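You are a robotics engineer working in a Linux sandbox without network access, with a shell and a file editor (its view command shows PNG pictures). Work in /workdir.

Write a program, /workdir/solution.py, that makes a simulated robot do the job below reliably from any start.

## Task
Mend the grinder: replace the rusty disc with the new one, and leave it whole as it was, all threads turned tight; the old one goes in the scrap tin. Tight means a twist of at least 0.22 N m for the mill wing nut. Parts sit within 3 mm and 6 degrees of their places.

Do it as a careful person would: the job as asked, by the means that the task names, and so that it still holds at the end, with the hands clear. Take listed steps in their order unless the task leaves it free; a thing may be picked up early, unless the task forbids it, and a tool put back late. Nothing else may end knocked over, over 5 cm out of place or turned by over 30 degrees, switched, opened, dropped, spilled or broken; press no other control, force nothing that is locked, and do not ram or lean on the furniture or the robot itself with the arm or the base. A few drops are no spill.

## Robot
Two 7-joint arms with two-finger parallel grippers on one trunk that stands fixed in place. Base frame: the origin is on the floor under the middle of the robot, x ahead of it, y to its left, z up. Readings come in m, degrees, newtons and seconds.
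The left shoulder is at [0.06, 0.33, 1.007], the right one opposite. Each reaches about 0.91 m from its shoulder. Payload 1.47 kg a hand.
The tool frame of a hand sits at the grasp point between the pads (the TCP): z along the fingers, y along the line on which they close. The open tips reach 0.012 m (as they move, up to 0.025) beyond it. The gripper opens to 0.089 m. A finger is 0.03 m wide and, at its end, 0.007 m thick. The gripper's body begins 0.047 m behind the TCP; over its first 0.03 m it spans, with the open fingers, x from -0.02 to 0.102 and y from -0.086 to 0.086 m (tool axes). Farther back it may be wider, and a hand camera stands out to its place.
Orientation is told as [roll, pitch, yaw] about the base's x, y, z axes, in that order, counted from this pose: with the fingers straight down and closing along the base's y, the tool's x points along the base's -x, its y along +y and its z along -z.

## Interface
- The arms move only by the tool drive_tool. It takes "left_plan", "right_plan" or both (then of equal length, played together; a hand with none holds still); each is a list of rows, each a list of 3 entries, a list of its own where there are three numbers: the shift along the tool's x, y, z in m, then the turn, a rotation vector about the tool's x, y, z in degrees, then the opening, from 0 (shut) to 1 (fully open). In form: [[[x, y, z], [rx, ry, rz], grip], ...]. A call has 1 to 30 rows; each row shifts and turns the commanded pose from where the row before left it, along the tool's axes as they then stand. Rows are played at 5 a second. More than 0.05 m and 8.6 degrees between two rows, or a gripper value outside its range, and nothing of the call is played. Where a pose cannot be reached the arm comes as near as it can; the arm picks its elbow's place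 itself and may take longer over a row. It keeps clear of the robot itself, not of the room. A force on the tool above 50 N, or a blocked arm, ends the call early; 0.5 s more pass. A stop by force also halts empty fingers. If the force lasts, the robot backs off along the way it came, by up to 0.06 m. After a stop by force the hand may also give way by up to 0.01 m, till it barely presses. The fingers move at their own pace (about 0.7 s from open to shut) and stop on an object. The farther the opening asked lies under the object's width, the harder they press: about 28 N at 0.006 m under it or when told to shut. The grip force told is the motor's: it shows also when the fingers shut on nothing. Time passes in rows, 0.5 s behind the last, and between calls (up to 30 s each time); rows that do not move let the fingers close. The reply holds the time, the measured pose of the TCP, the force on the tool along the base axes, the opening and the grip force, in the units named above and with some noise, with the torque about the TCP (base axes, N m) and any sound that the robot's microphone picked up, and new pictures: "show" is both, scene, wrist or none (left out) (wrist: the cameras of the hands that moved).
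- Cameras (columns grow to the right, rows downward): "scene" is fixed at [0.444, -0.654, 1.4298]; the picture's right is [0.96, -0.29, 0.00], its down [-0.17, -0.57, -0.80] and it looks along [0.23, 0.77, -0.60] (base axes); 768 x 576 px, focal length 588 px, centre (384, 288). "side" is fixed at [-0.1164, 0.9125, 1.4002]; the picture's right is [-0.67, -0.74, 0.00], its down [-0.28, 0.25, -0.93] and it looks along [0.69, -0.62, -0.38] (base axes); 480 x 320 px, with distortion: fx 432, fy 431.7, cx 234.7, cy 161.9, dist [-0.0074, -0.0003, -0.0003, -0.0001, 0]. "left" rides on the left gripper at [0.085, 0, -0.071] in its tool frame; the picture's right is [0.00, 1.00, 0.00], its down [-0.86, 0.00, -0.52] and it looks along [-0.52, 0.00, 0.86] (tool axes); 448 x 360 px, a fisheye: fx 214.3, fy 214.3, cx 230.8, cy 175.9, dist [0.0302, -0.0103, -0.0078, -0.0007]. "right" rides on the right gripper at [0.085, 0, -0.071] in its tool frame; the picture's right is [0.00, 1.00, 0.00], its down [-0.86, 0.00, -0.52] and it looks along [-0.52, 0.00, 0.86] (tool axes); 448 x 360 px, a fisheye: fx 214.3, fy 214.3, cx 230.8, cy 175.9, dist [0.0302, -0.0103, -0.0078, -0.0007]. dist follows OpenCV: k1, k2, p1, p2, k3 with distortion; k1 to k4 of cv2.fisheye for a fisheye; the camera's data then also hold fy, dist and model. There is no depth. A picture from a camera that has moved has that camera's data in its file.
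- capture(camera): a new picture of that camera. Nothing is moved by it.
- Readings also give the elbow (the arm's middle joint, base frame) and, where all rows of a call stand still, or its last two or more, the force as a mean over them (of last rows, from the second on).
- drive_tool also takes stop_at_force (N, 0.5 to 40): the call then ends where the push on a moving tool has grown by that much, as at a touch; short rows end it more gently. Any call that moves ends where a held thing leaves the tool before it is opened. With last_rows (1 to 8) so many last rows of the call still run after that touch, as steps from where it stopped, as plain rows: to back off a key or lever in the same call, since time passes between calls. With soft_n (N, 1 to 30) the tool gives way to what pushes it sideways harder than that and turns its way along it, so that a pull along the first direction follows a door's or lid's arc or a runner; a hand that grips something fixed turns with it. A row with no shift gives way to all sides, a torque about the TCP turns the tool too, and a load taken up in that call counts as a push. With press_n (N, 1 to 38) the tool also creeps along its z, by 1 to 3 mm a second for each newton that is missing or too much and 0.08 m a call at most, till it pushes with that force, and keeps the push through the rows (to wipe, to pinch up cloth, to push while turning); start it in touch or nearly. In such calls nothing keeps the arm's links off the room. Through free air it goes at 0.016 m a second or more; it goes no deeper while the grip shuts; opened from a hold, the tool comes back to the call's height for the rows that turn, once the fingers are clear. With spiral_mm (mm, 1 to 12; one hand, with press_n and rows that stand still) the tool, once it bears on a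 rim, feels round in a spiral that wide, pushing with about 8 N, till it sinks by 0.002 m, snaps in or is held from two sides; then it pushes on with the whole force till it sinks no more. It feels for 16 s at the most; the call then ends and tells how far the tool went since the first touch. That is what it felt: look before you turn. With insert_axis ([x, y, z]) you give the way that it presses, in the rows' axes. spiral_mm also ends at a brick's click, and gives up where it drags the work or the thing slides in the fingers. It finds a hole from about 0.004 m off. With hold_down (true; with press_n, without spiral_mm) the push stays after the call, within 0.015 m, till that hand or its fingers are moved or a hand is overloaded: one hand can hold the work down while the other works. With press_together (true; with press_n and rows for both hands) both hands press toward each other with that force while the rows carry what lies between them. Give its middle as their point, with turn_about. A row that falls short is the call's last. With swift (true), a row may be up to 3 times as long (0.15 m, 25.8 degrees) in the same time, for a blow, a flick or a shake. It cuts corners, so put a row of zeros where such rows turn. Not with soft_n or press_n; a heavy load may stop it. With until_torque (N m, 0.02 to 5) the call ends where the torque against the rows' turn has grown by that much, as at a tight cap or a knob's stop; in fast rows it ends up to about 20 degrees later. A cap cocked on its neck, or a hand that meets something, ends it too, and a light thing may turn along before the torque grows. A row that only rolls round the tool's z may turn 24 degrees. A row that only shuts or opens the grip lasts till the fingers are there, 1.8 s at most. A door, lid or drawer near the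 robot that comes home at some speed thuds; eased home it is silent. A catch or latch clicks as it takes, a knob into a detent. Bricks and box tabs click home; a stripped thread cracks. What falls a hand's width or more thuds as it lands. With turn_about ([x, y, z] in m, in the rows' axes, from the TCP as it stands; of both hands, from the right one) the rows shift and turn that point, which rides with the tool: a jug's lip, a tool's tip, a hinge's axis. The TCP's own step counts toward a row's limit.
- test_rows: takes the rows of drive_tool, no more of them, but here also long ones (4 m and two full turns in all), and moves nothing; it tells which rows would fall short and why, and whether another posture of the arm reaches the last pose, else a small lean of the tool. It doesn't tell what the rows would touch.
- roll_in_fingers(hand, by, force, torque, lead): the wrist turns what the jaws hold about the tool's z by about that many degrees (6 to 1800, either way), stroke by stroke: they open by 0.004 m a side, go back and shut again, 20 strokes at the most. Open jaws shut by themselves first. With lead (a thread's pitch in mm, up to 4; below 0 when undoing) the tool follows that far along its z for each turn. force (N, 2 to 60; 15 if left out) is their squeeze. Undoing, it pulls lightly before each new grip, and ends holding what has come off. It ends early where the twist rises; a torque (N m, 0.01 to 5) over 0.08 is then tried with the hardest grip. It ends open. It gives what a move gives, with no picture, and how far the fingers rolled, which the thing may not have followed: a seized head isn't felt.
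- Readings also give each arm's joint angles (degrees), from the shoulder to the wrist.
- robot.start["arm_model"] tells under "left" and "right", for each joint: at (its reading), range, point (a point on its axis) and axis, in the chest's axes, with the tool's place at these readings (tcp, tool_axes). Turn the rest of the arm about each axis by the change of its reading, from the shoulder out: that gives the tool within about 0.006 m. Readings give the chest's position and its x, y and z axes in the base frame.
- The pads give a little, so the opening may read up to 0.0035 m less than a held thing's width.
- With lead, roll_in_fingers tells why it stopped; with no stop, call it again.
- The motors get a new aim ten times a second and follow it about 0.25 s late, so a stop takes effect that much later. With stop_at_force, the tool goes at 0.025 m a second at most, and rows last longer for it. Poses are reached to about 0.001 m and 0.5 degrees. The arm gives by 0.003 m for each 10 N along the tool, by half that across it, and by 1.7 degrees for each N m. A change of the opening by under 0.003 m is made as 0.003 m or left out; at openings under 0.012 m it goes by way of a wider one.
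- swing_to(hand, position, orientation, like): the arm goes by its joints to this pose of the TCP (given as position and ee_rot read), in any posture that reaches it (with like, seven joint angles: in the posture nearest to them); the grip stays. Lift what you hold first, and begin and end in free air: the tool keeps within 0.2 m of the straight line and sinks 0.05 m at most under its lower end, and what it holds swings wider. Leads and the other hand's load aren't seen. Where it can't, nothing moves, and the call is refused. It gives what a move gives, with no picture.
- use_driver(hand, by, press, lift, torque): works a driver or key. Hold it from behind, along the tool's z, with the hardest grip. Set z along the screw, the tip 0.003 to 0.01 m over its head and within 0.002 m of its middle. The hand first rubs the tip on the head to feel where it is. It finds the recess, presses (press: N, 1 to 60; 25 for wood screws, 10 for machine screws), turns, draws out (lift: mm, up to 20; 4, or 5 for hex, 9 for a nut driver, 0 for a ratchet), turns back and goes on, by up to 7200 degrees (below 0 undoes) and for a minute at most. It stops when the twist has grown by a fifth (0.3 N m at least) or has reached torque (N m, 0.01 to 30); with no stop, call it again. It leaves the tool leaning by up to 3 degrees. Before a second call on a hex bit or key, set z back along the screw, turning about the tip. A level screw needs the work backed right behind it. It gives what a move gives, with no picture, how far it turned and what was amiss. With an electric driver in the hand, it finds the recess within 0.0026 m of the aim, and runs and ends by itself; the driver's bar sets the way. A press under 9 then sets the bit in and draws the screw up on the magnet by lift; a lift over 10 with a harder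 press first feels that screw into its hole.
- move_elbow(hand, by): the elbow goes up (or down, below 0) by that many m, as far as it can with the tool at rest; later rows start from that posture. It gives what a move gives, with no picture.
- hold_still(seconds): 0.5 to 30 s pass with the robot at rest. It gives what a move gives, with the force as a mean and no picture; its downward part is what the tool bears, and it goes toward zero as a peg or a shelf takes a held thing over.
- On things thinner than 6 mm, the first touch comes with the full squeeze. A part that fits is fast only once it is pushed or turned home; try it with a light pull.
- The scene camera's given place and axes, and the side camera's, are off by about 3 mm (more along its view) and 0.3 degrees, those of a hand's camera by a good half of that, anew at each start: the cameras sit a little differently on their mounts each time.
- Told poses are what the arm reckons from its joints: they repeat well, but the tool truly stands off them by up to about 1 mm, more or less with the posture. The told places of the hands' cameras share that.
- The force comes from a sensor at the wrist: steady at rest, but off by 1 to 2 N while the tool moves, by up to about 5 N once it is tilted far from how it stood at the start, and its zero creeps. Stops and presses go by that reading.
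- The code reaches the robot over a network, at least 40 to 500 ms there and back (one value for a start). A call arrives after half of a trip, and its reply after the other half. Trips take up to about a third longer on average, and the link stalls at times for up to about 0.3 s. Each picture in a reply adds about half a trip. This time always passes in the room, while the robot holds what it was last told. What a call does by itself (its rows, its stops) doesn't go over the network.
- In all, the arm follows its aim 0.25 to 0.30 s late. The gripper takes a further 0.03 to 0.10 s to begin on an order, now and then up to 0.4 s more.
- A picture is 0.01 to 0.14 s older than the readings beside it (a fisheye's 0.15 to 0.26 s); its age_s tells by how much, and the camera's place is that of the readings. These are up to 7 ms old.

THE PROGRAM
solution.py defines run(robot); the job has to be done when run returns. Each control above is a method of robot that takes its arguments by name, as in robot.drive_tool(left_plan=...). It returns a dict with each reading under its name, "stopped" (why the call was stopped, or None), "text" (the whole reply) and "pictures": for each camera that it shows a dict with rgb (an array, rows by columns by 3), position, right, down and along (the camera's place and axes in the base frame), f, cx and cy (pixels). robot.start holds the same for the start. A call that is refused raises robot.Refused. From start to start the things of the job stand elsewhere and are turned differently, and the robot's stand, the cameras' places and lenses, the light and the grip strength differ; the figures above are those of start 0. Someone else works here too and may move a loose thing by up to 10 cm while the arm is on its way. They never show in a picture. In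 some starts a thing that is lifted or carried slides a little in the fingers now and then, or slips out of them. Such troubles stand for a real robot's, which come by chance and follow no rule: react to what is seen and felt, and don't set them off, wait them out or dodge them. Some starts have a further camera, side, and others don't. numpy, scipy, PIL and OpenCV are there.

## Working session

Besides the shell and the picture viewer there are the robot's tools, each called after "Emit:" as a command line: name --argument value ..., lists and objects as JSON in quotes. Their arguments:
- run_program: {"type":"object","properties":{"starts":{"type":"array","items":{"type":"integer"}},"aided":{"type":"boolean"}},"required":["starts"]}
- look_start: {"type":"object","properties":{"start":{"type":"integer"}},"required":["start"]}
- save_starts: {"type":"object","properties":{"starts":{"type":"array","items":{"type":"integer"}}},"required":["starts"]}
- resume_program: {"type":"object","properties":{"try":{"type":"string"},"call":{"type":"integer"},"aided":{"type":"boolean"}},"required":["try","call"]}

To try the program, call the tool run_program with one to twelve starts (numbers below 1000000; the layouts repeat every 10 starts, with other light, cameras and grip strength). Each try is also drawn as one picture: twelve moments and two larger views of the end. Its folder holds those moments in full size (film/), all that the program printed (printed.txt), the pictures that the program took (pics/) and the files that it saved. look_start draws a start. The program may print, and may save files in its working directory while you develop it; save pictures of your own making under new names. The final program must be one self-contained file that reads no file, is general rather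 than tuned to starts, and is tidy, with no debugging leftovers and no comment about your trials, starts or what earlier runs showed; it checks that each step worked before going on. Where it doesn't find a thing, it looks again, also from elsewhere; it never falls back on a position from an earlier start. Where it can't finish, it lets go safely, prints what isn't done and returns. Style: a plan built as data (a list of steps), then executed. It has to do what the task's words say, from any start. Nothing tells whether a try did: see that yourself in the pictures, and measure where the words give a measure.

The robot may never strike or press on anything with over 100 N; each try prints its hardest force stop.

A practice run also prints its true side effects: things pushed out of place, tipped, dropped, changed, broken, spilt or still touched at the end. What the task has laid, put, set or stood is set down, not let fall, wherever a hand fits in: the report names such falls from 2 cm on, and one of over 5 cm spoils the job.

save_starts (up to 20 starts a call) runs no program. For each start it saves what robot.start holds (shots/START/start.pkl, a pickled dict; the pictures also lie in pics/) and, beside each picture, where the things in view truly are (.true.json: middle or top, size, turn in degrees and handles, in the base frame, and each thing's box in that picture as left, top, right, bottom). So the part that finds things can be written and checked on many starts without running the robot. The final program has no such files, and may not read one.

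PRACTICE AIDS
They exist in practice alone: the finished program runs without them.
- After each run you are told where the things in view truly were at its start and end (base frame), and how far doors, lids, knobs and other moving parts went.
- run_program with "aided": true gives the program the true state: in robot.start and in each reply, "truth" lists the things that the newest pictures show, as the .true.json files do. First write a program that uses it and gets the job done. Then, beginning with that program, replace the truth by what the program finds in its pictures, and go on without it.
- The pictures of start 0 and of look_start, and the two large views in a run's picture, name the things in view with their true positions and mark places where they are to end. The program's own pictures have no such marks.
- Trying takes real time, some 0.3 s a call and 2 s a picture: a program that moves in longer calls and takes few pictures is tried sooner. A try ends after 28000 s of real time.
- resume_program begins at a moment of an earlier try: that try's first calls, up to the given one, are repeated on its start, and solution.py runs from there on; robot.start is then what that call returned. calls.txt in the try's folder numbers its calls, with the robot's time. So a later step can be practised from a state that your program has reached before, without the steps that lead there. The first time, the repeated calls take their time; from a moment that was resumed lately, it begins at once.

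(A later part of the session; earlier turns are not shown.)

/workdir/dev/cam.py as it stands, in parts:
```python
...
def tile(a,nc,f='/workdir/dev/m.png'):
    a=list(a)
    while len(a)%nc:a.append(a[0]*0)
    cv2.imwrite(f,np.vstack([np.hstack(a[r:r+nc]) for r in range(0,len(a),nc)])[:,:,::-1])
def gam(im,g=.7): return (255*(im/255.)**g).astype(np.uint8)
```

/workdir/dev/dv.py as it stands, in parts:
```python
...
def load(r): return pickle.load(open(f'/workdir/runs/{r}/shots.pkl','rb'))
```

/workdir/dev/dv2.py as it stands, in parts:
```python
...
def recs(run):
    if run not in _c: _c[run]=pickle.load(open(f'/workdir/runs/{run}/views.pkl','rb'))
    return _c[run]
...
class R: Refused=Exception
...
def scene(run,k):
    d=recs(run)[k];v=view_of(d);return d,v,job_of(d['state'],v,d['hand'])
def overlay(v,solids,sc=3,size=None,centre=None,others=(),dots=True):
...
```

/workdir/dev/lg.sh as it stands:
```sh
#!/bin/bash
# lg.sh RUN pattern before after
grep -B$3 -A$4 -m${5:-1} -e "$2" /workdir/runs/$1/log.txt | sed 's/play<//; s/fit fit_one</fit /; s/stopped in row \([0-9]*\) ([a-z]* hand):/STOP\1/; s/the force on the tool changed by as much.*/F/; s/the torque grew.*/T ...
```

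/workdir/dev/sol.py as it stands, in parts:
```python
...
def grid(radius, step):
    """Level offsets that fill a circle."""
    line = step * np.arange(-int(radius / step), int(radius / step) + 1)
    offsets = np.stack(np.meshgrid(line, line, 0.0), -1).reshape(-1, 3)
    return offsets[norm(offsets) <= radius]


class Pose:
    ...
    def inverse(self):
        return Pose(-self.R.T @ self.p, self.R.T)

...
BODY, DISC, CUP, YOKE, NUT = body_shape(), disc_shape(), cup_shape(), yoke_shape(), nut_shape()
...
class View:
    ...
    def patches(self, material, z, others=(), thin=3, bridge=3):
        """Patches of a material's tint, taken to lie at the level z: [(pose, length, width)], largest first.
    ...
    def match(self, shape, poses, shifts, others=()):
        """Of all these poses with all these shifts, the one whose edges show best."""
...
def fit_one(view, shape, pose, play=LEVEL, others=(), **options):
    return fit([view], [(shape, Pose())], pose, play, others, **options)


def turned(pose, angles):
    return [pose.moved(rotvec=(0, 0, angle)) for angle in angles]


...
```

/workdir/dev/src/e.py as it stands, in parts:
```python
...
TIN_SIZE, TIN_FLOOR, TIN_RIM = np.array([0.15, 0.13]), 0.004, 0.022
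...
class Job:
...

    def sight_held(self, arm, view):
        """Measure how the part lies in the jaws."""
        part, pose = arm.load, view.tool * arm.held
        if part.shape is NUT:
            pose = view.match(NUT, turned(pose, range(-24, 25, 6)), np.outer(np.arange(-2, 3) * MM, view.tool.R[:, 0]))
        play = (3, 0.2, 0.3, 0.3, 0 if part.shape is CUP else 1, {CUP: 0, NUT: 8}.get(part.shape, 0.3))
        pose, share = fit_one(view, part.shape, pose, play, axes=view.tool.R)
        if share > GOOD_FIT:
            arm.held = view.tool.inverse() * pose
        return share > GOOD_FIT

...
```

View /workdir/dev/m.png

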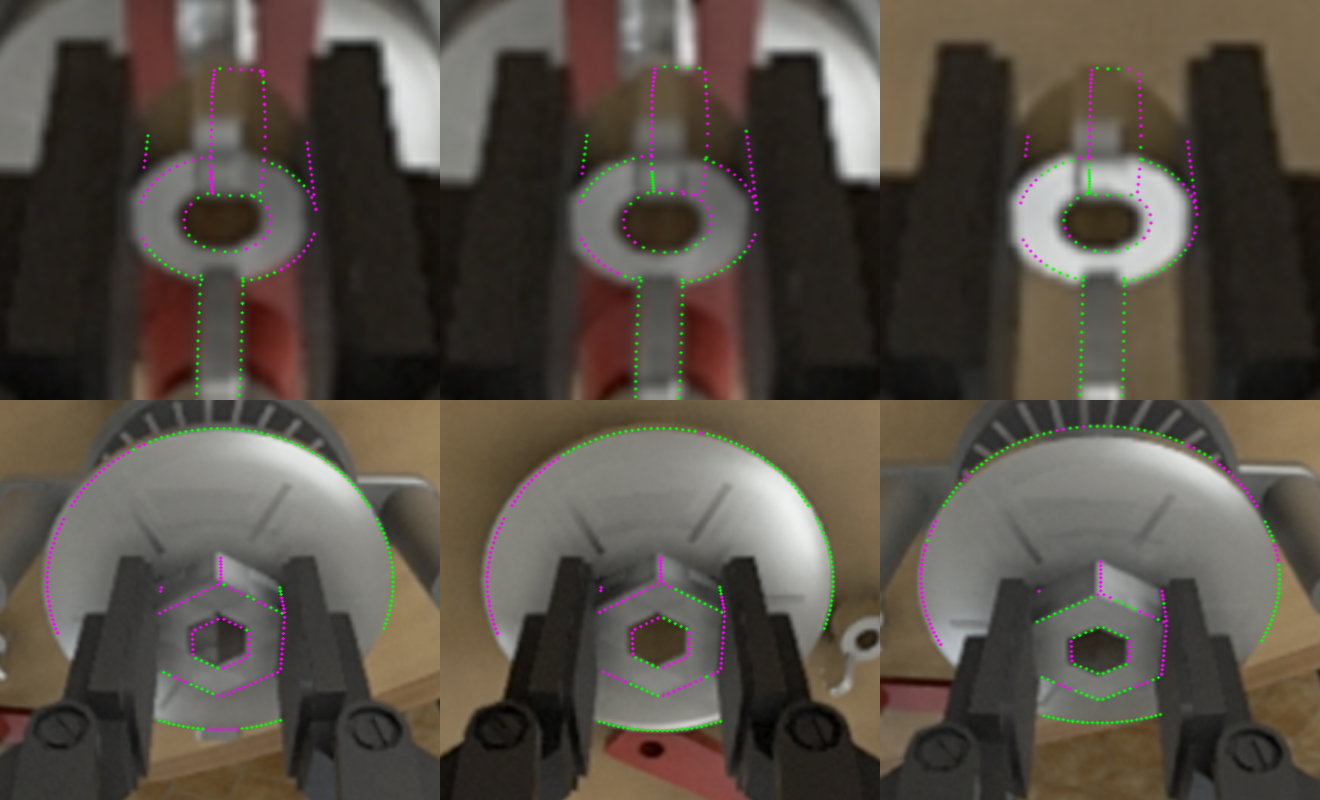

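```bash
cd /workdir/dev; cat > t3.py <<'EOF'
from dv2 import *
import glob
KEY=dict(D='disc',C='cup',Y='yoke',N='nut');H=dict(D=.0105,C=.008,Y=.017,N=.011)
def held(v,part,held0):
    pose=v.tool*held0
    poses=turned(pose,range(-24,25,6)) if part.shape is NUT else [pose]
    pose=v.match(part.shape,poses,grid(.004,.0007)@v.tool.R.T)
    play=(3,1.5,0.3,0.3,0 if part.shape is CUP else 1,{CUP:0,NUT:8}.get(part.shape,.3))
    return fit_one(v,part.shape,pose,play,axes=v.tool.R)
low=[]
for s in range(40,50):
    r=f'012_start{s}';o=[]
    for k,d in enumerate(recs(r)):
        for f in d['fits']:
            if 'sight_held' in f[5]:
                d,v,j=scene(r,k);a=getattr(j,d['hand']);p,sh=held(v,a.load,a.held);h=v.tool.inverse()*p
                o.append(f"{f[0]}{d['hand'][0]}{sh:.2f}({h.p[0]*1e3:.1f},{h.p[1]*1e3:.1f})")
                if sh<.68: low.append((r,k,v,a.load.shape,p,sh))
    print(s,' '.join(o))
ims=[]
for r,k,v,s,p,sh in low[:12]:
    im=overlay(v,[(s,p)],{DISC:2,YOKE:1.6}.get(s,4.5),(330,330));cv2.putText(im,f'{r[-2:]}:{k} {sh:.2f}',(5,20),0,.6,(255,255,0),2);ims.append(im)
tile(ims,4)
EOF
python t3.py
```

```text
40 Nl0.89(0.6,0.3) Nl0.89(-0.9,0.3) Yl0.52(-1.4,0.9) Cl0.93(-0.3,0.1) Dl0.76(0.3,0.3) Dl0.83(-0.7,0.3) Cl0.91(-0.5,0.5) Yl0.90(-1.4,0.3) Nl0.86(-0.7,0.4) Nl0.82(-0.7,0.4) Dr0.97(2.5,-2.6)
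41 Nl0.89(-0.4,-0.1) Nl0.73(4.2,-0.1) Yl0.66(-0.1,0.2) Cl0.93(-0.5,-0.1) Dl0.71(-1.7,-0.1) Dl0.82(-1.9,-0.2) Cl0.85(-0.5,0.0) Yl0.93(-1.1,-0.1) Nl0.89(-0.6,0.0) Nl0.86(0.5,-0.1) Dr0.48(-1.6,1.7)
42 Nl0.76(0.1,-0.5) Nl0.70(1.7,-0.6) Yl0.92(0.5,-0.5) Cl0.87(-0.0,-0.5)
43 Nl0.86(-1.7,-0.4) Nl0.88(0.3,-0.2) Yl0.93(-0.8,-0.4) Cl0.89(1.1,-0.4) Dl0.69(0.4,-0.4) Dl0.88(0.1,-0.4) Cl0.90(0.0,-0.3) Yl0.65(1.0,0.0) Yl0.68(0.9,-0.5) Yl0.67(0.9,-0.1) Nl0.76(-0.1,-0.4) Nl0.89(-0.1,-0.4) Dr0.88(-3.3,-0.3)
44 Nl0.83(-0.5,0.6) Nl0.85(1.8,0.7) Yl0.93(-1.3,0.7) Cl1.00(-0.3,0.7) Dl0.80(0.5,0.7) Dl0.87(-0.0,0.6) Cl0.96(-0.3,0.9) Yl0.94(1.0,0.7) Nl0.89(0.3,0.4) Nl0.94(0.1,0.7) Dr0.58(-0.5,-1.5)
45 Nl0.82(-0.9,-0.3) Nl0.93(-0.1,-0.3) Yl0.88(-1.0,-0.3) Cl0.95(-0.5,-0.4) Dl0.78(-0.7,-0.3) Dl0.88(-1.3,-0.4) Cl0.91(-0.7,-0.2) Yl0.91(-1.3,-0.3) Nl0.95(-0.5,-0.4) Nl0.90(-0.1,-0.3)
46 Nl0.86(-1.6,-0.9) Nl0.87(-0.8,-0.9) Yl0.92(-1.7,-0.9) Cl0.92(-1.3,-1.0) Dl0.74(-1.4,-0.9) Dl0.77(-7.1,-1.1) Dl0.79(-7.1,-1.0) Dl0.89(-0.2,-1.0) Cl0.84(-1.5,-0.9) Yl0.93(-0.6,-0.9) Nl0.89(-1.8,-0.9) Nl0.91(-1.7,-0.9) Nl0.90(-0.7,-0.9) Nl0.91(-0.6,-0.9) Nl0.90(-0.6,-1.0) Nl0.92(-0.6,-0.9) Nl0.90(-0.1,-1.0) Nl0.92(-0.0,-0.9)
47 Nl0.74(-0.3,0.7) Nl0.70(-0.9,0.6) Yl0.50(-1.2,0.9) Cl0.81(-0.9,0.7) Dl0.76(-0.9,0.6) Dl0.80(-0.2,0.6)
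48 Nl0.92(-0.8,-0.2) Nl0.90(-0.5,-0.3) Yl0.87(-1.0,-0.2) Cl0.87(0.1,-0.3) Dl0.95(-0.7,-0.2) Dl0.74(-7.2,-0.3) Cl0.91(-0.7,-0.3) Yl0.87(-0.9,-0.3) Nl0.92(-0.3,-0.2) Nl0.97(-0.3,-0.2) Dr0.94(0.1,0.8)
49 Nl0.81(-0.8,-0.7) Nl0.82(-0.4,-0.7) Yl0.90(-0.8,-0.6) Cl0.90(0.5,-0.7) Dl0.71(0.0,-0.6) Dl0.88(-0.4,-0.7) Cl0.95(0.3,-0.7) Yl0.91(1.3,-0.6) Nl0.84(0.7,-0.5) Nl0.85(1.2,-0.7)
```

View /workdir/dev/m.png

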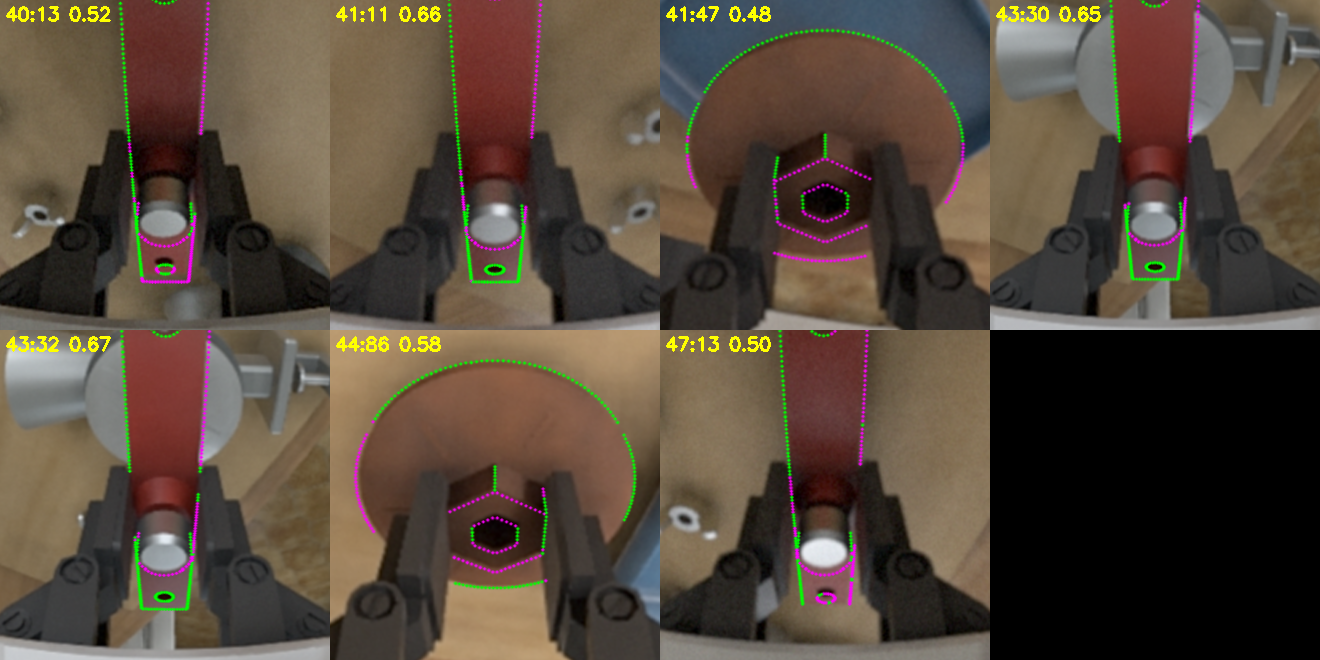

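```bash
cd /workdir/dev; echo 43; ./lg.sh 012_start43 'put on the yoke' 0 38 1; echo 40;  ./lg.sh 012_start40 'take off the yoke' 0 16 1
```

```text
43
=== put on the yoke (t=443, call 225)
226 448s l go<travel n18 [599.8 409.1 787.9] y248 e[-1.3 -0.1 -0.6][0.1 0.3 -0.0] F[-0.4 0.2 0.0] T0.00 w41.2 
227 LOOK 29 reach_for<pick<insert
    fit sight_loose<sight_part Y [601.0 408.9 730.5] y-111.5 t0.0 share 0.94 moved [-0.1 -0.2 0.0] ERR [-1.0 -0.1 0.5] y-0.5 t0
228 450s l go<reach_for n2 [600.4 408.7 781.3] y248 e[-0.6 -0.2 -0.2][0.0 0.3 -0.0] F[-0.3 0.3 -0.1] T0.00 w41.2 
229 452s l feel<reach_for n7 [600.4 409.1 756.1] y249 e[-0.6 0.2 -0.4][0.0 -0.2 0.1] F[-0.5 0.2 0.1] T-0.01 w41.2 
230 453s l jaws<take_hold n1 [600.3 408.9 756.6] y249 e[-0.7 -0.0 0.1][0.0 -0.1 0.2] F[0.1 -0.1 0.3] T0.00 w23.9 
231 455s l feel<lift n2 [600.4 409.0 760.3] y249 e[-0.6 0.1 -1.2][0.0 -0.2 0.2] F[-0.4 0.2 -1.5] T0.00 w23.9 
232 459s l go<travel n20 [690.3 188.9 909.5] y116 e[0.1 0.1 -1.1][0.3 -0.1 0.0] F[-0.4 0.4 -1.7] T-0.01 w23.9 
233 LOOK 30 insert<put_on<run
    fit sight_held<insert Y [689.8 188.2 883.1] y116.4 t0.0 share 0.60 moved [0.2 -0.4 -0.1] ERR [-1.1 0.2 2.1] y-0.6 t0
    fit sight_grinder<insert B [690.3 189.1 730.5] y-63.9 t0.0 share 0.96 moved [-0.1 0.5 0.0] ERR [-0.7 1.1 1.0] y0.1 t0
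234 461s l go<insert n2 [689.7 190.5 902.8] y116 e[-0.2 0.8 0.1][0.2 -0.1 0.1] F[-0.4 0.3 -1.6] T0.00 w23.9 
235 464s l feel<insert n9 [690.5 190.7 877.6] y116 e[0.6 1.0 6.9][0.2 -0.1 0.0] F[-0.5 0.3 -1.6] T0.01 w23.9 STOP9 F
236 481s l insert<put_on n3 [687.4 190.1 877.2] y117 e[-3.1 -0.6 -0.4][0.7 0.4 -0.3] F[-5.5 -1.7 5.2] T-0.26 w23.9 
237 484s l feel<insert n7 [687.1 190.7 896.7] y118 e[-0.3 0.6 -7.0][1.1 -0.3 0.3] F[0.1 -2.7 -4.5] T-0.42 w23.9 
!!! Setback the left arm fell short of its aim
--- recover
=== put on the yoke (t=484, call 237)
238 485s l go<travel n2 [691.3 192.7 914.4] y117 e[1.4 3.0 3.7][0.7 0.2 -0.0] F[-0.4 0.3 -1.6] T0.00 w23.9 
239 LOOK 31 insert<put_on<run
    fit sight_held<insert Y [692.2 190.9 887.9] y116.5 t0.8 share 0.63 moved [0.4 -0.7 -0.1] ERR [-0.0 -0.9 1.9] y-0.5 t0
    fit sight_grinder<insert B [688.1 188.6 730.5] y-63.2 t0.0 share 0.98 moved [0.8 -0.4 0.0] ERR [0.1 0.6 1.0] y-0.2 t0
240 487s l go<insert n2 [688.1 191.6 905.3] y117 e[0.7 1.9 2.5][0.1 0.2 0.0] F[-0.1 0.4 -1.7] T0.00 w23.9 
241 488s l feel<insert n9 [687.6 190.9 893.5] y117 e[0.2 1.2 22.7][0.2 -0.1 -0.2] F[-2.1 -1.1 -2.0] T-0.14 w23.9 STOP5 F
242 496s l insert<put_on n3 [686.3 190.3 877.4] y117 e[-1.3 -0.6 -16.1][-0.2 1.1 0.5] F[0.1 -0.6 -1.5] T0.00 w23.9 STOP3 it sank and bears again, or is held from two sides; 
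243 499s l feel<insert n7 [685.9 190.3 904.3] y117 e[-0.4 0.0 0.5][-0.0 -0.0 0.1] F[-0.3 0.3 -1.8] T0.00 w23.9 
244 500s l go<travel n2 [686.7 188.8 910.8] y117 e[-0.7 -0.9 -0.0][-0.1 -0.1 0.0] F[-0.3 0.4 -1.7] T-0.01 w23.9 
245 LOOK 32 insert<put_on<run
    fit sight_held<insert Y [686.6 188.2 884.3] y116.8 t0.3 share 0.66 moved [-0.2 0.5 -0.1] ERR [-0.5 0.3 2.3] y-0.2 t0
    fit sight_grinder<insert B [687.7 189.0 730.5] y-62.9 t0.0 share 0.97 moved [-0.3 0.3 0.0] ERR [-0.3 -0.0 1.0] y0.1 t0
246 502s l go<insert n2 [687.7 189.8 903.6] y118 e[0.3 0.5 0.7][0.1 -0.2 0.0] F[-0.3 0.3 -1.7] T-0.01 w23.9 
247 504s l feel<insert n9 [687.6 189.2 877.7] y118 e[0.2 -0.1 6.8][0.1 -0.1 -0.2] F[-0.1 0.2 -0.7] T0.00 w23.9 STOP9 F
248 522s l insert<put_on n3 [684.1 185.5 876.5] y116 e[-3.5 -3.7 -1.2][-2.0 0.3 0.5] F[-1.1 1.8 3.2] T-0.10 w23.9 
249 524s l jaws<let_go n1 [684.0 185.4 876.5] y116 e[-0.1 -0.1 0.0][0.2 -0.1 -0.0] F[-0.1 0.3 0.1] T-0.01 w41.6 
250 525s l go<let_go n2 [684.7 184.5 906.0] y116 e[0.6 -1.0 -2.5][0.2 -0.0 -0.0] F[-0.3 0.2 0.0] T0.00 w41.6 
251 LOOK 33 confirm_seated<put_on<run
    fit sight_grinder<sight_part B [684.5 186.3 730.5] y-64.3 t0.0 share 0.94 moved [-0.3 0.3 0.0] ERR [-0.5 0.3 1.0] y-0.3 t0
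    fit sight_mounted<sight_part Y [683.8 185.9 847.6] y-64.2 t0.0 share 0.90 moved [-0.6 -0.4 0.1] ERR [-1.2 0.9 -0.4] y-0.2 t0
40
=== take off the yoke (t=306, call 151)
152 312s l go<travel n18 [700.7 267.7 905.6] y129 e[0.2 -1.0 -1.5][0.0 -0.2 0.1] F[-0.4 -0.1 -0.2] T0.00 w42.2 
153 LOOK 12 reach_for<pick<take_off
    fit sight_grinder<sight_part B [699.7 268.7 731.1] y-51.4 t0.0 share 0.93 moved [-0.8 0.0 0.0] ERR [-0.3 -1.3 1.6] y-0.4 t0
    fit sight_mounted<sight_part Y [699.8 268.9 849.3] y-51.3 t0.0 share 0.93 moved [0.1 0.2 0.2] ERR [-0.2 -1.1 1.3] y-0.3 t0
154 314s l go<reach_for n2 [699.9 268.0 900.1] y129 e[0.2 -0.7 0.0][-0.0 -0.1 0.0] F[-0.2 -0.2 -0.2] T0.01 w42.2 
155 316s l feel<reach_for n7 [699.4 267.8 874.9] y129 e[-0.3 -0.9 -0.2][-0.1 0.3 -0.0] F[0.0 0.0 0.2] T0.00 w42.2 
156 317s l jaws<take_hold n1 [699.3 267.8 874.7] y129 e[-0.4 -0.9 -0.4][-0.1 0.3 -0.0] F[-0.3 -0.2 -0.1] T0.02 w24.1 
157 320s l feel<lift n8 [699.6 268.0 903.7] y129 e[-0.1 -0.7 -0.4][-0.1 0.3 -0.0] F[0.1 -0.3 -1.9] T0.00 w24.1 
158 325s l go<travel n23 [730.4 447.8 781.8] y250 e[0.5 -1.3 0.1][-0.3 0.3 0.1] F[-0.2 -0.2 -2.0] T0.00 w24.1 
159 LOOK 13 set_down<take_off<run
    fit sight_held<set_down Y [730.2 447.6 756.5] y-110.3 t0.7 share 0.46 moved [-0.3 -0.7 -0.0] ERR [0.1 -0.4 4.5] y-0.3 t1
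160 327s l go<set_down n2 [730.5 448.9 769.3] y250 e[0.6 -0.2 0.6][0.2 0.2 0.2] F[-0.1 -0.2 -2.0] T0.00 w24.1 
161 329s l feel<set_down n6 [730.5 448.9 760.4] y250 e[0.6 -0.2 11.7][0.2 0.1 0.1] F[-0.1 0.1 -1.8] T0.00 w24.1 STOP4 F
162 330s l jaws<let_go n1 [730.6 449.0 760.6] y250 e[0.1 0.1 0.2][0.0 0.0 0.1] F[-0.2 -0.1 -0.3] T0.01 w42.5 
163 331s l go<let_go n2 [730.8 448.5 792.8] y250 e[0.3 -0.4 0.4][0.0 0.0 0.1] F[-0.2 0.0 -0.2] T0.00 w42.5 
164 LOOK 14 set_down<take_off<run
```

```bash
cd /workdir/dev; echo 47; ./lg.sh 012_start47 'take off the thrust' 0 22 1 150 | grep -v "^[0-9]* [0-9]*s l \(jaws\|go<let\)"; echo 44;  ./lg.sh 012_start44 'put the rusty disc in' 0 30 1 130; echo 45;  ./lg.sh 012_start45 'put on the thrust' 0 30 1 150; echo 41; ./lg.sh 012_start41 '!!!' 16 26 1 150
```

```text
47
=== take off the thrust cup (t=334, call 168)
169 339s l go<travel n18 [724.9 307.4 889.8] y187 e[0.4 -0.5 0.1][0.2 -0.1 -0.1] F[0.0 0.2 -0.1] T-0.01 w42.3 
170 LOOK 15 reach_for<pick<take_off
    fit sight_grinder<sight_part B [724.2 307.7 730.7] y-113.3 t0.0 share 0.81 moved [-0.3 -0.2 0.0] ERR [0.2 0.7 1.2] y-0.3 t0
    fit sight_mounted<sight_part C [724.2 307.8 829.8] y-113.3 t0.0 share 0.86 moved [-0.0 0.1 0.1] ERR [0.2 0.8 -0.2] y0.0 t0
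171 341s l go<reach_for n2 [724.3 307.7 882.2] y187 e[0.1 0.0 -0.5][0.2 -0.1 -0.1] F[0.0 0.0 -0.2] T-0.01 w42.3 
172 343s l feel<reach_for n7 [725.0 307.5 857.8] y187 e[0.8 -0.2 0.1][0.2 -0.1 -0.1] F[0.1 0.1 -0.1] T-0.01 w42.3 
174 346s l feel<lift n3 [724.4 307.5 870.0] y187 e[0.2 -0.2 1.3][0.2 -0.1 -0.1] F[0.1 0.1 -0.6] T-0.01 w25.9 
175 351s l go<travel n19 [614.7 427.9 783.2] y250 e[0.3 -0.5 0.3][0.0 0.2 0.0] F[0.0 0.0 -0.4] T-0.01 w25.9 
176 LOOK 16 set_down<take_off<run
    fit sight_held<set_down C [614.6 428.3 755.8] y-110.1 t0.0 share 0.68 moved [0.0 0.1 -0.0] ERR [-0.5 1.3 -0.2] y-0.0 t0
177 352s l go<set_down n2 [615.2 428.2 770.9] y250 e[0.8 -0.2 1.0][0.0 0.2 0.0] F[0.0 0.1 -0.6] T-0.02 w25.9 
178 354s l feel<set_down n6 [614.8 428.4 757.6] y250 e[0.4 0.0 7.7][0.0 0.1 0.1] F[0.2 0.0 -0.3] T-0.02 w25.9 STOP6 F
181 LOOK 17 set_down<take_off<run
    fit sight_loose<set_down C [615.2 428.5 730.7] y-108.8 t0.0 share 0.83 moved [0.5 0.7 0.0] ERR [0.2 0.5 0.7] y-0.0 t0
=== take off the rusty disc (t=357, call 181)
182 362s l go<travel n18 [724.6 307.6 878.7] y157 e[0.4 -0.1 0.0][0.0 -0.3 0.1] F[0.0 0.1 -0.1] T-0.01 w47.3 
183 LOOK 18 reach_for<pick<take_off_old_disc
    fit sight_grinder<sight_part B [724.1 307.3 730.7] y-113.3 t0.0 share 0.87 moved [-0.1 -0.4 0.0] ERR [0.1 0.3 1.2] y-0.3 t0
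    fit sight_mounted<sight_part D [724.2 307.3 809.7] y-113.5 t0.0 share 0.64 moved [0.1 -0.0 0.0] ERR [0.2 0.3 1.2] y-0.5 t0
44
=== put the rusty disc in the scrap tin (t=852, call 409)
410 857s l go<travel n15 [380.2 380.1 1059.9] y196 e[0.2 0.1 -0.1][0.2 0.2 0.2] F[-0.3 -0.4 0.2] T0.00 w34.4 
411 864s r go<travel n29 [627.1 54.1 799.0] y-267 e[-0.0 0.6 -0.7][-0.0 0.0 -0.1] F[0.2 0.2 0.0] T0.02 w46.4 
412 LOOK 37 reach_for<pick<scrap
    fit sight_loose<sight_part D [627.2 52.3 730.7] y121.3 t0.0 share 0.67 moved [0.1 0.3 0.0] ERR [0.2 -1.7 1.2] y-2.7 t0
413 866s r go<reach_for n2 [627.1 52.5 792.6] y-269 e[-0.1 0.2 -0.1][0.0 0.1 -0.1] F[0.6 0.2 -0.2] T0.02 w46.4 
414 868s r feel<reach_for n7 [627.1 52.7 767.1] y-269 e[-0.1 0.4 -0.6][0.0 0.0 -0.1] F[0.3 -0.1 -0.1] T0.02 w46.4 
415 870s r jaws<take_hold n1 [627.1 52.8 767.6] y-269 e[-0.1 0.5 -0.1][0.0 0.1 -0.1] F[0.1 -0.1 0.6] T-0.01 w28.1 
416 871s r feel<lift n2 [626.6 52.5 771.4] y-269 e[-0.6 0.2 -1.3][0.0 0.0 -0.1] F[0.3 -0.3 -3.2] T0.00 w28.1 
417 878s r go<travel n28 [736.4 -298.9 828.8] y-177 e[0.8 0.4 -0.2][0.3 0.2 -0.1] F[0.3 0.2 -2.8] T0.01 w28.1 
418 LOOK 38 scrap<run<run
419 880s r go<travel n4 [741.2 -299.3 926.2] y-177 e[0.6 -0.2 0.5][0.3 0.2 0.0] F[0.6 0.3 -2.7] T0.00 w28.1 
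420 LOOK 39 search<scrap<run
421 884s r go<travel n9 [741.2 -299.4 925.9] y-78 e[0.6 -0.3 0.2][-0.3 -0.0 0.2] F[0.1 0.0 -3.0] T0.01 w28.1 
422 LOOK 40 search<scrap<run
423 888s r go<travel n14 [736.0 -297.2 830.9] y-177 e[0.1 -0.2 -0.8][0.3 0.0 0.0] F[0.4 -0.2 -2.8] T0.02 w28.1 
424 LOOK 41 scrap<run<run
425 891s r go<travel n4 [741.3 -296.5 926.2] y-177 e[0.4 0.2 0.5][-0.2 -0.2 -0.0] F[0.2 -0.3 -2.7] T0.02 w28.1 
426 LOOK 42 search<scrap<run
427 894s r go<travel n9 [740.9 -297.0 924.9] y-77 e[0.0 -0.3 -0.8][-0.3 -0.2 0.1] F[0.5 0.1 -2.7] T0.02 w28.1 
428 LOOK 43 search<scrap<run
429 899s r go<travel n14 [735.3 -296.6 831.1] y-177 e[-0.4 -0.1 -0.6][-0.0 0.0 -0.1] F[0.2 0.0 -2.9] T0.02 w28.1 
430 LOOK 44 scrap<run<run
431 901s r go<travel n4 [741.1 -296.1 926.8] y-177 e[0.4 0.2 1.1][-0.0 0.0 -0.1] F[0.6 0.1 -2.7] T0.02 w28.1 
432 LOOK 45 search<scrap<run
433 905s r go<travel n9 [740.6 -296.6 925.3] y-77 e[-0.1 -0.3 -0.4][-0.0 -0.1 0.1] F[0.5 0.2 -2.9] T0.02 w28.1 
434 LOOK 46 search<scrap<run
435 909s r go<travel n14 [736.0 -295.6 832.2] y-177 e[0.0 0.2 0.5][0.4 -0.0 0.2] F[0.0 0.0 -3.0] T0.01 w28.1 
436 LOOK 47 scrap<run<run
437 912s r go<travel n4 [740.9 -295.2 926.1] y-177 e[-0.1 0.3 0.4][-0.1 0.2 -0.1] F[0.3 0.4 -2.9] T0.01 w28.1 
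438 LOOK 48 search<scrap<run
45
=== put on the thrust cup (t=387, call 209)
210 391s l go<travel n16 [625.9 501.3 789.4] y227 e[-0.3 0.4 0.1][0.0 0.1 0.1] F[-0.1 0.3 -0.1] T0.01 w42.7 
211 LOOK 24 reach_for<pick<insert
    fit sight_loose<sight_part C [626.4 500.8 730.3] y-134.9 t0.0 share 0.94 moved [0.2 -0.2 0.0] ERR [0.4 -1.2 0.3] y-0.0 t0
212 396s l go<travel n18 [626.5 500.5 789.5] y195 e[0.1 -0.3 0.2][-0.1 -0.1 0.2] F[-0.1 0.3 -0.1] T0.02 w42.7 
213 LOOK 25 reach_for<pick<insert
    fit sight_loose<sight_part C [626.4 500.7 730.3] y-132.8 t0.0 share 0.90 moved [0.0 -0.0 0.0] ERR [0.4 -1.3 0.3] y0.0 t0
214 401s l go<travel n18 [626.0 500.9 789.3] y227 e[-0.4 0.2 0.0][-0.1 0.0 0.0] F[-0.1 0.6 -0.1] T0.02 w42.7 
215 LOOK 26 reach_for<pick<insert
    fit sight_loose<sight_part C [626.2 500.8 730.3] y-131.9 t0.0 share 0.95 moved [-0.2 0.1 0.0] ERR [0.2 -1.2 0.3] y-0.0 t0
216 405s l go<travel n17 [626.4 500.5 789.2] y198 e[0.2 -0.3 -0.1][-0.0 -0.1 -0.0] F[-0.2 0.7 -0.1] T0.02 w42.7 
217 LOOK 27 reach_for<pick<insert
    fit sight_loose<sight_part C [626.0 501.0 730.3] y-132.6 t0.0 share 0.87 moved [-0.2 0.1 0.0] ERR [-0.0 -1.0 0.3] y-0.0 t0
218 410s l go<travel n17 [626.0 500.5 789.1] y227 e[0.0 -0.5 -0.2][0.0 0.1 0.1] F[-0.1 0.6 -0.3] T0.02 w42.7 
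219 LOOK 28 reach_for<pick<insert
    fit sight_loose<sight_part C [626.4 500.9 730.3] y-134.5 t0.0 share 0.94 moved [0.4 -0.0 0.0] ERR [0.4 -1.1 0.3] y-0.0 t0
!!! Setback the thrust cup doesn't keep its place
--- recover
220 411s l go<let_go n2 [626.3 500.4 821.8] y227 e[0.3 -0.4 0.6][0.0 0.1 0.1] F[-0.1 0.6 -0.2] T0.03 w42.7 
=== put on the thrust cup (t=411, call 220)
221 415s l go<travel n16 [626.1 501.2 789.2] y196 e[-0.3 0.3 -0.1][0.3 0.0 0.0] F[0.0 0.5 -0.3] T0.02 w42.7 
222 LOOK 29 reach_for<pick<insert
    fit sight_loose<sight_part C [626.5 500.7 730.3] y-135.9 t0.0 share 0.83 moved [0.1 -0.3 0.0] ERR [0.5 -1.3 0.3] y0.0 t0
223 420s l go<travel n17 [626.4 500.7 789.1] y224 e[-0.1 0.0 -0.2][-0.1 -0.1 -0.2] F[0.0 0.5 -0.1] T0.02 w42.7 
224 LOOK 30 reach_for<pick<insert
    fit sight_loose<sight_part C [626.2 500.9 730.3] y-134.9 t0.0 share 0.90 moved [-0.3 0.2 0.0] ERR [0.2 -1.1 0.3] y-0.0 t0
225 421s l go<reach_for n2 [626.8 500.9 782.6] y225 e[0.6 -0.0 0.3][-0.1 0.1 -0.2] F[0.1 0.6 -0.1] T0.03 w42.7 
226 423s l feel<reach_for n7 [626.3 501.1 757.2] y225 e[0.1 0.2 -0.1][-0.1 0.1 -0.2] F[0.0 0.6 0.0] T0.03 w42.7 
227 425s l jaws<take_hold n1 [626.2 500.8 757.2] y225 e[0.0 -0.1 -0.1][-0.1 0.1 -0.0] F[0.0 0.5 -0.1] T0.02 w25.9 
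228 426s l feel<lift n2 [625.8 501.0 761.9] y225 e[-0.4 0.1 -0.4][-0.1 0.1 -0.0] F[-0.1 0.7 -0.7] T0.02 w25.9 
229 430s l go<travel n14 [732.6 388.7 874.7] y194 e[-0.0 -0.7 -0.5][-0.0 0.1 0.2] F[-0.3 0.9 -0.5] T0.02 w25.9 
41
394 688s l go<stroke n10 [734.1 198.6 884.0] y276 e[0.5 -0.2 -0.4][-0.2 -0.2 -0.0] F[-0.4 -0.6 0.3] T0.03 w50.0 
395 689s l jaws<stroke n1 [733.9 198.5 884.2] y276 e[0.1 -0.2 -0.0][-0.1 -0.2 -0.1] F[-1.2 -0.8 0.3] T0.02 w16.7 
396 691s l stroke<screw_on n8 [733.8 198.8 883.7] y96 e[0.2 0.0 -0.0][-0.1 0.1 0.2] F[0.4 -0.4 0.3] T0.05 w16.7 
397 693s l jaws<stroke n1 [733.8 198.8 883.6] y96 e[0.2 0.0 -0.1][-0.1 0.1 0.2] F[-0.2 -0.4 0.3] T0.03 w50.0 
398 695s l go<stroke n10 [733.2 198.7 883.3] y276 e[-0.5 -0.1 -0.4][0.1 0.2 -0.1] F[-0.2 -0.5 0.2] T0.03 w50.0 
399 696s l jaws<stroke n1 [733.4 198.6 883.3] y276 e[-0.1 -0.1 -0.3][-0.0 0.1 -0.0] F[-0.2 -0.8 0.4] T0.04 w16.7 
400 698s l stroke<screw_on n9 [733.4 198.6 883.2] y242 e[-0.3 -0.2 0.1][145.6 -0.0 0.1] F[-1.1 -0.3 0.9] T-0.12 w16.5 STOP3 T
401 698s l stroke<tighten n1 [733.5 198.7 883.2] y237 e[-0.1 -0.0 -0.4][0.2 0.0 0.2] F[0.0 -0.9 0.3] T0.05 w15.9 
402 699s l stroke<tighten n1 [733.5 198.7 883.2] y233 e[-0.1 0.1 -0.4][1.5 0.0 0.2] F[0.0 -1.1 0.4] T0.54 w16.5 
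403 700s l twist_at_rest<tighten n2 [733.5 198.7 883.2] y233 e[-0.1 0.1 -0.4][1.1 0.0 0.2] F[-1.2 -1.2 0.7] T0.37 w16.5 
404 701s l twist_at_rest<tighten n2 [733.5 198.7 883.2] y233 e[-0.1 0.1 -0.4][0.9 0.0 0.2] F[-0.2 -0.9 0.2] T0.39 w16.5 
405 702s l jaws<let_go n1 [733.5 198.7 883.2] y232 e[-0.1 0.1 -0.4][0.4 0.0 0.2] F[-0.3 -0.7 0.2] T0.03 w34.0 
406 704s l go<let_go n2 [733.8 199.2 916.6] y232 e[0.2 0.6 1.0][0.4 0.1 0.2] F[-0.3 -0.8 0.3] T0.04 w34.3 
407 LOOK 37 confirm_seated<screw_on<run
    fit sight_grinder<sight_part B [728.6 263.6 730.4] y-84.7 t0.0 share 0.79 moved [-0.2 0.5 0.0] ERR [1.6 -0.4 0.9] y-0.7 t0
    fit sight_mounted<sight_part N [734.9 197.8 858.7] y74.9 t0.0 share 0.85 moved [0.2 -0.1 0.3] ERR [0.9 -0.2 2.7] y-0.1 t0
!!! Setback the second wing nut doesn't sit in its place
--- recover
408 705s l go<let_go n2 [733.6 199.0 949.1] y232 e[-0.1 0.1 1.1][0.2 0.1 0.1] F[-0.3 -0.7 0.2] T0.03 w34.3 
=== screw the second wing nut tight (t=705, call 408)
409 707s l go<travel n6 [734.7 197.5 917.1] y255 e[-0.0 -0.4 -0.6][-0.2 -0.0 0.2] F[-0.4 -0.7 0.2] T0.03 w34.3 
410 LOOK 38 reach_for<screw_on<run
    fit sight_grinder<sight_part B [728.0 264.5 730.4] y-84.7 t0.0 share 0.77 moved [-0.5 -0.6 0.0] ERR [1.0 0.5 0.9] y-0.7 t0
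    fit sight_mounted<sight_part N [734.2 198.8 856.2] y75.0 t0.0 share 0.82 moved [0.1 -0.0 -0.2] ERR [0.2 0.8 0.2] y-0.0 t0
411 708s l go<reach_for n2 [733.9 199.1 908.2] y255 e[-0.2 0.3 -0.2][0.2 -0.0 0.2] F[-0.3 -0.4 0.3] T0.03 w34.3 
412 710s l feel<reach_for n7 [734.7 198.4 883.3] y255 e[0.6 -0.4 -0.1][0.1 -0.2 -0.3] F[-0.2 -0.7 0.1] T0.04 w34.0 
413 711s l jaws<stroke n1 [733.9 199.0 883.5] y255 e[-0.2 0.2 0.1][0.2 -0.3 -0.2] F[-2.7 -0.2 0.3] T0.03 w16.7 
414 712s l stroke<screw_on n8 [733.8 198.8 883.4] y232 e[-0.3 -0.0 0.6][156.6 -0.2 -0.3] F[-0.5 -0.1 0.3] T-0.22 w16.5 STOP2 T
415 713s l stroke<tighten n1 [733.7 198.7 883.4] y227 e[-0.4 -0.1 0.1][0.6 -0.1 0.2] F[-0.4 -0.6 0.3] T0.06 w15.9 
416 714s l stroke<tighten n1 [733.8 198.8 883.4] y224 e[-0.2 0.1 0.1][1.9 -0.1 0.2] F[1.0 -0.4 0.4] T0.83 w16.7 
417 715s l twist_at_rest<tighten n2 [733.8 198.8 883.4] y223 e[-0.2 0.1 0.1][1.5 -0.1 0.2] F[0.9 -0.6 0.3] T0.64 w16.5 
418 716s l twist_at_rest<tighten n2 [733.8 198.8 883.4] y223 e[-0.2 0.1 0.1][1.4 -0.1 0.2] F[-0.4 -1.0 0.5] T0.48 w16.5 
419 717s l jaws<let_go n1 [733.8 198.8 883.4] y222 e[-0.2 0.1 0.1][0.4 -0.1 0.2] F[-0.3 -0.5 0.1] T0.03 w34.3 
420 718s l go<let_go n2 [733.9 198.4 915.6] y222 e[-0.1 -0.3 0.3][0.4 0.0 0.1] F[-0.3 -0.4 0.1] T0.03 w34.3 
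421 LOOK 39 confirm_seated<screw_on<run
    fit sight_grinder<sight_part B [728.0 264.0 730.4] y-84.5 t0.0 share 0.82 moved [-0.1 -0.5 0.0] ERR [1.0 0.0 0.9] y-0.5 t0
    fit sight_mounted<sight_part N [734.3 198.3 855.6] y-114.3 t0.0 share 0.86 moved [0.0 -0.0 0.2] ERR [0.3 0.3 -0.4] y-0.3 t0
=== put the rusty disc in the scrap tin (t=718, call 421)
422 722s l go<travel n15 [379.1 377.7 1058.8] y222 e[-0.9 -2.3 -1.2][0.2 0.0 0.3] F[-0.2 -0.6 0.1] T0.03 w34.3 
423 729s r go<travel n30 [613.5 119.0 846.5] y-199 e[-0.2 0.9 -0.1][0.0 -0.2 0.2] F[-0.2 -0.2 0.4] T0.02 w45.6 
424 730s r go<travel n4 [619.0 124.1 799.0] y-199 e[-0.6 1.2 -0.4][0.0 -0.2 0.2] F[-0.2 -0.2 -0.3] T0.03 w45.6 
425 LOOK 40 reach_for<pick<scrap
    fit sight_loose<sight_part D [618.1 125.0 730.4] y129.5 t0.0 share 0.37 moved [-0.1 0.5 0.0] ERR [-0.9 2.0 0.9] y-0.5 t0
```

View /workdir/runs/012_start42/film.png

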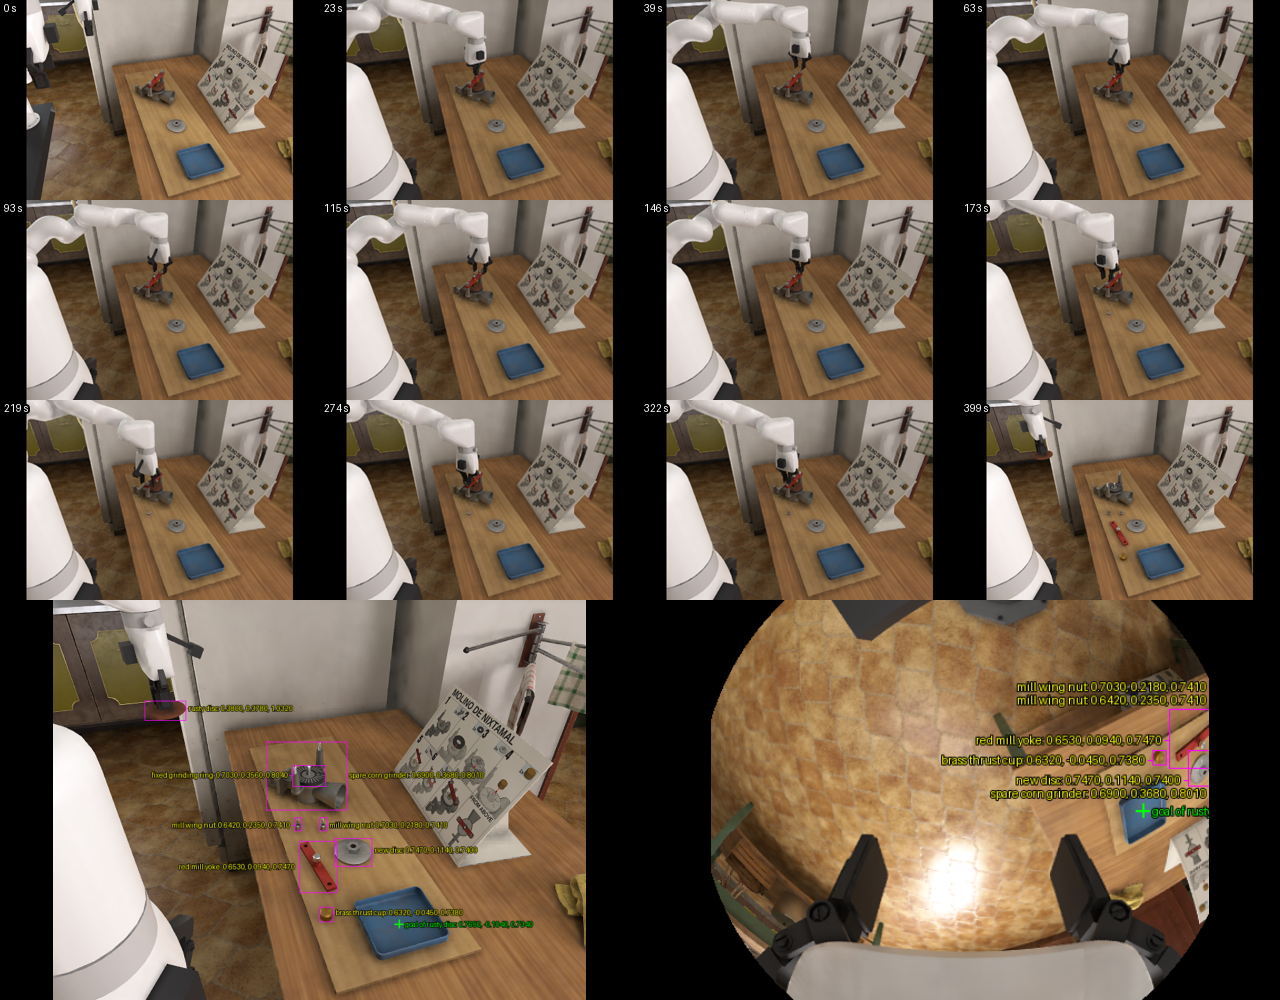

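```bash
cd /workdir/dev; ./lg.sh 012_start40 '!!!' 3 10 2 165;  ./lg.sh 012_start49 '!!!' 3 10 2 165; grep -c "LOOK.*search" ../runs/012_start4*/log.txt | tr '\n' ' '; python - <<'EOF'
from dv2 import *
r='012_start44';ims=[]
for k in (38,39,40):
    d,v,j=scene(r,k);ims.append(gam(v.picture['rgb']))
    print([(p.p.round(3),round(p.yaw),round(a,3),round(b,3)) for p,a,b in v.patches('blue',j.level+TIN_RIM,bridge=15)[:3]])
for r,k in (('012_start47',-1),('012_start47',-2),('012_start40',len(recs('012_start40'))-1)):
    d,v,j=scene(r,k);ims.append(gam(v.picture['rgb']))
tile(ims,3)
EOF
```

```text
169 341s l jaws<take_hold n1 [699.9 269.3 857.6] y188 e[-0.0 0.3 -0.5][-0.3 -0.0 0.2] F[-0.2 -0.1 -0.2] T0.00 w25.8 
170 343s l feel<lift n3 [700.2 269.0 869.1] y188 e[0.3 -0.0 0.0][-0.3 -0.0 0.2] F[-0.3 -0.4 -0.6] T0.00 w25.8 
171 345s l go<travel n23 [700.3 269.6 926.8] y234 e[80.3 -259.4 144.2][-26.1 0.4 -0.2] F[-0.3 -0.2 -0.2] T-0.01 w0.0 STOP5 the held thing left the tool; 
!!! Setback the thrust cup slipped out of the fingers
--- recover
172 346s l jaws<let_go n1 [700.2 269.6 926.8] y233 e[-0.1 0.0 0.0][-0.1 -0.0 -0.0] F[-0.4 -0.1 -0.2] T0.00 w18.0 
173 348s l go<let_go n2 [699.9 269.6 959.5] y233 e[-0.4 0.0 0.7][-0.1 -0.0 -0.0] F[-0.4 -0.1 0.0] T0.00 w18.0 
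174 351s l go<travel n11 [699.8 268.6 925.4] y175 e[-0.1 -0.4 -0.7][0.0 0.1 -0.0] F[-0.1 -0.1 0.0] T0.01 w18.0 
175 LOOK 16 search<find_part<recover
    fit sight_loose<sight_part C [699.9 269.0 731.1] y-51.3 t0.0 share 0.00 moved [0.0 0.0 0.0] ERR [-0.1 0.0 -98.9] y-0.0 t0
    fit sight_grinder<sight_part B [699.7 269.0 731.1] y-51.3 t0.0 share 0.89 moved [-0.2 -0.0 0.0] ERR [-0.3 -1.0 1.6] y-0.3 t0
    fit sight_mounted<sight_part C [699.6 268.8 830.9] y-51.3 t0.0 share 0.80 moved [-0.0 -0.2 -0.2] ERR [-0.4 -0.2 0.9] y-0.0 t0
=== take off the thrust cup (t=351, call 175)
176 354s l go<travel n6 [699.4 269.4 890.3] y189 e[-0.3 0.4 0.2][0.2 0.0 -0.1] F[-0.2 -0.2 -0.2] T0.00 w43.9 
--
220 452s l jaws<take_hold n1 [620.7 530.4 757.4] y140 e[0.0 0.4 -0.7][-0.2 -0.3 -0.0] F[-0.2 -0.2 -0.2] T0.01 w25.5 
221 453s l feel<lift n2 [621.0 530.5 762.6] y140 e[0.3 0.5 -0.5][-0.2 -0.3 -0.0] F[-0.4 -0.2 -0.4] T0.01 w25.5 
222 456s l go<travel n21 [621.3 530.4 925.6] y180 e[-77.4 261.6 50.2][-38.9 -0.2 0.3] F[-0.5 -0.3 -0.5] T0.00 w0.0 STOP8 the held thing left the tool; 
!!! Setback the thrust cup slipped out of the fingers
--- recover
223 457s l jaws<let_go n1 [621.4 530.5 925.7] y180 e[0.1 0.1 0.1][-0.1 0.0 0.1] F[-0.2 -0.2 -0.4] T0.00 w18.0 
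224 458s l go<let_go n2 [621.2 530.0 957.6] y180 e[-0.1 -0.4 0.0][-0.1 0.1 0.1] F[-0.4 -0.2 -0.1] T0.00 w18.0 
225 460s l go<travel n6 [620.1 530.0 925.8] y200 e[-0.6 -0.0 -0.3][0.2 -0.3 -0.1] F[-0.3 -0.4 -0.1] T0.01 w18.0 
226 LOOK 27 search<find_part<recover
    fit sight_loose<sight_part C [621.1 530.6 731.1] y-101.1 t0.0 share 0.87 moved [0.4 0.6 0.0] ERR [0.1 -0.4 1.1] y-0.0 t0
=== put on the thrust cup (t=460, call 226)
227 465s l go<travel n14 [620.9 530.4 790.5] y139 e[-0.2 -0.2 0.4][0.2 -0.1 0.1] F[0.0 -0.1 -0.1] T0.00 w43.9 
228 LOOK 28 reach_for<pick<insert
    fit sight_loose<sight_part C [621.7 530.4 731.1] y-100.5 t0.0 share 0.91 moved [0.7 -0.2 0.0] ERR [0.7 -0.6 1.1] y0.0 t0
226 404s l jaws<take_hold n1 [727.5 467.5 756.3] y281 e[0.1 -0.3 -0.2][0.0 0.0 0.0] F[-0.4 -0.7 0.3] T-0.01 w24.0 
227 405s l feel<lift n2 [726.4 467.8 761.0] y281 e[-1.0 0.0 -0.5][0.0 0.0 0.0] F[-0.5 0.0 -1.7] T-0.01 w24.0 
228 407s l go<travel n21 [727.1 467.2 870.0] y281 e[10.7 179.2 -40.3][169.5 0.1 0.0] F[-0.4 0.1 0.0] T0.00 w0.0 STOP4 the held thing left the tool; 
!!! Setback the yoke slipped out of the fingers
--- recover
229 408s l jaws<let_go n1 [727.2 467.2 870.1] y281 e[0.1 0.0 0.1][0.0 -0.1 -0.0] F[-0.7 -0.1 -0.1] T-0.01 w18.1 
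230 409s l go<let_go n2 [727.1 467.5 902.5] y281 e[0.0 0.3 0.5][0.0 -0.1 -0.0] F[-0.6 -0.3 -0.4] T0.00 w18.1 
231 412s l go<travel n8 [727.5 467.7 925.1] y192 e[0.1 -0.1 -0.4][0.1 -0.0 0.1] F[-0.6 0.0 0.2] T0.00 w18.1 
232 LOOK 28 search<find_part<recover
    fit sight_loose<sight_part Y [729.9 469.4 730.5] y-78.8 t0.0 share 0.87 moved [-0.5 0.1 0.0] ERR [-0.1 0.4 0.5] y0.2 t0
=== put on the yoke (t=412, call 232)
233 416s l go<travel n15 [729.5 469.5 788.6] y281 e[-0.4 0.1 0.1][0.1 0.1 0.0] F[-0.6 -0.1 -0.1] T0.00 w42.1 
234 LOOK 29 reach_for<pick<insert
    fit sight_loose<sight_part Y [729.9 468.8 730.5] y-78.9 t0.0 share 0.96 moved [0.1 -0.6 0.0] ERR [-0.1 -0.2 0.5] y0.1 t0
../runs/012_start40/log.txt:4 ../runs/012_start41/log.txt:4 ../runs/012_start42/log.txt:1 ../runs/012_start43/log.txt:3 ../runs/012_start44/log.txt:35 ../runs/012_start45/log.txt:1 ../runs/012_start46/log.txt:1 ../runs/012_start47/log.txt:1 ../runs/012_start48/log.txt:1 ../runs/012_start49/log.txt:2 [(array([ 0.77, -0.3 ,  0.75]), 91, 0.127, 0.1)]
[(array([ 0.76, -0.3 ,  0.75]), 91, 0.127, 0.105)]
[(array([ 0.74, -0.3 ,  0.75]), 0, 0.147, 0.123)]
```

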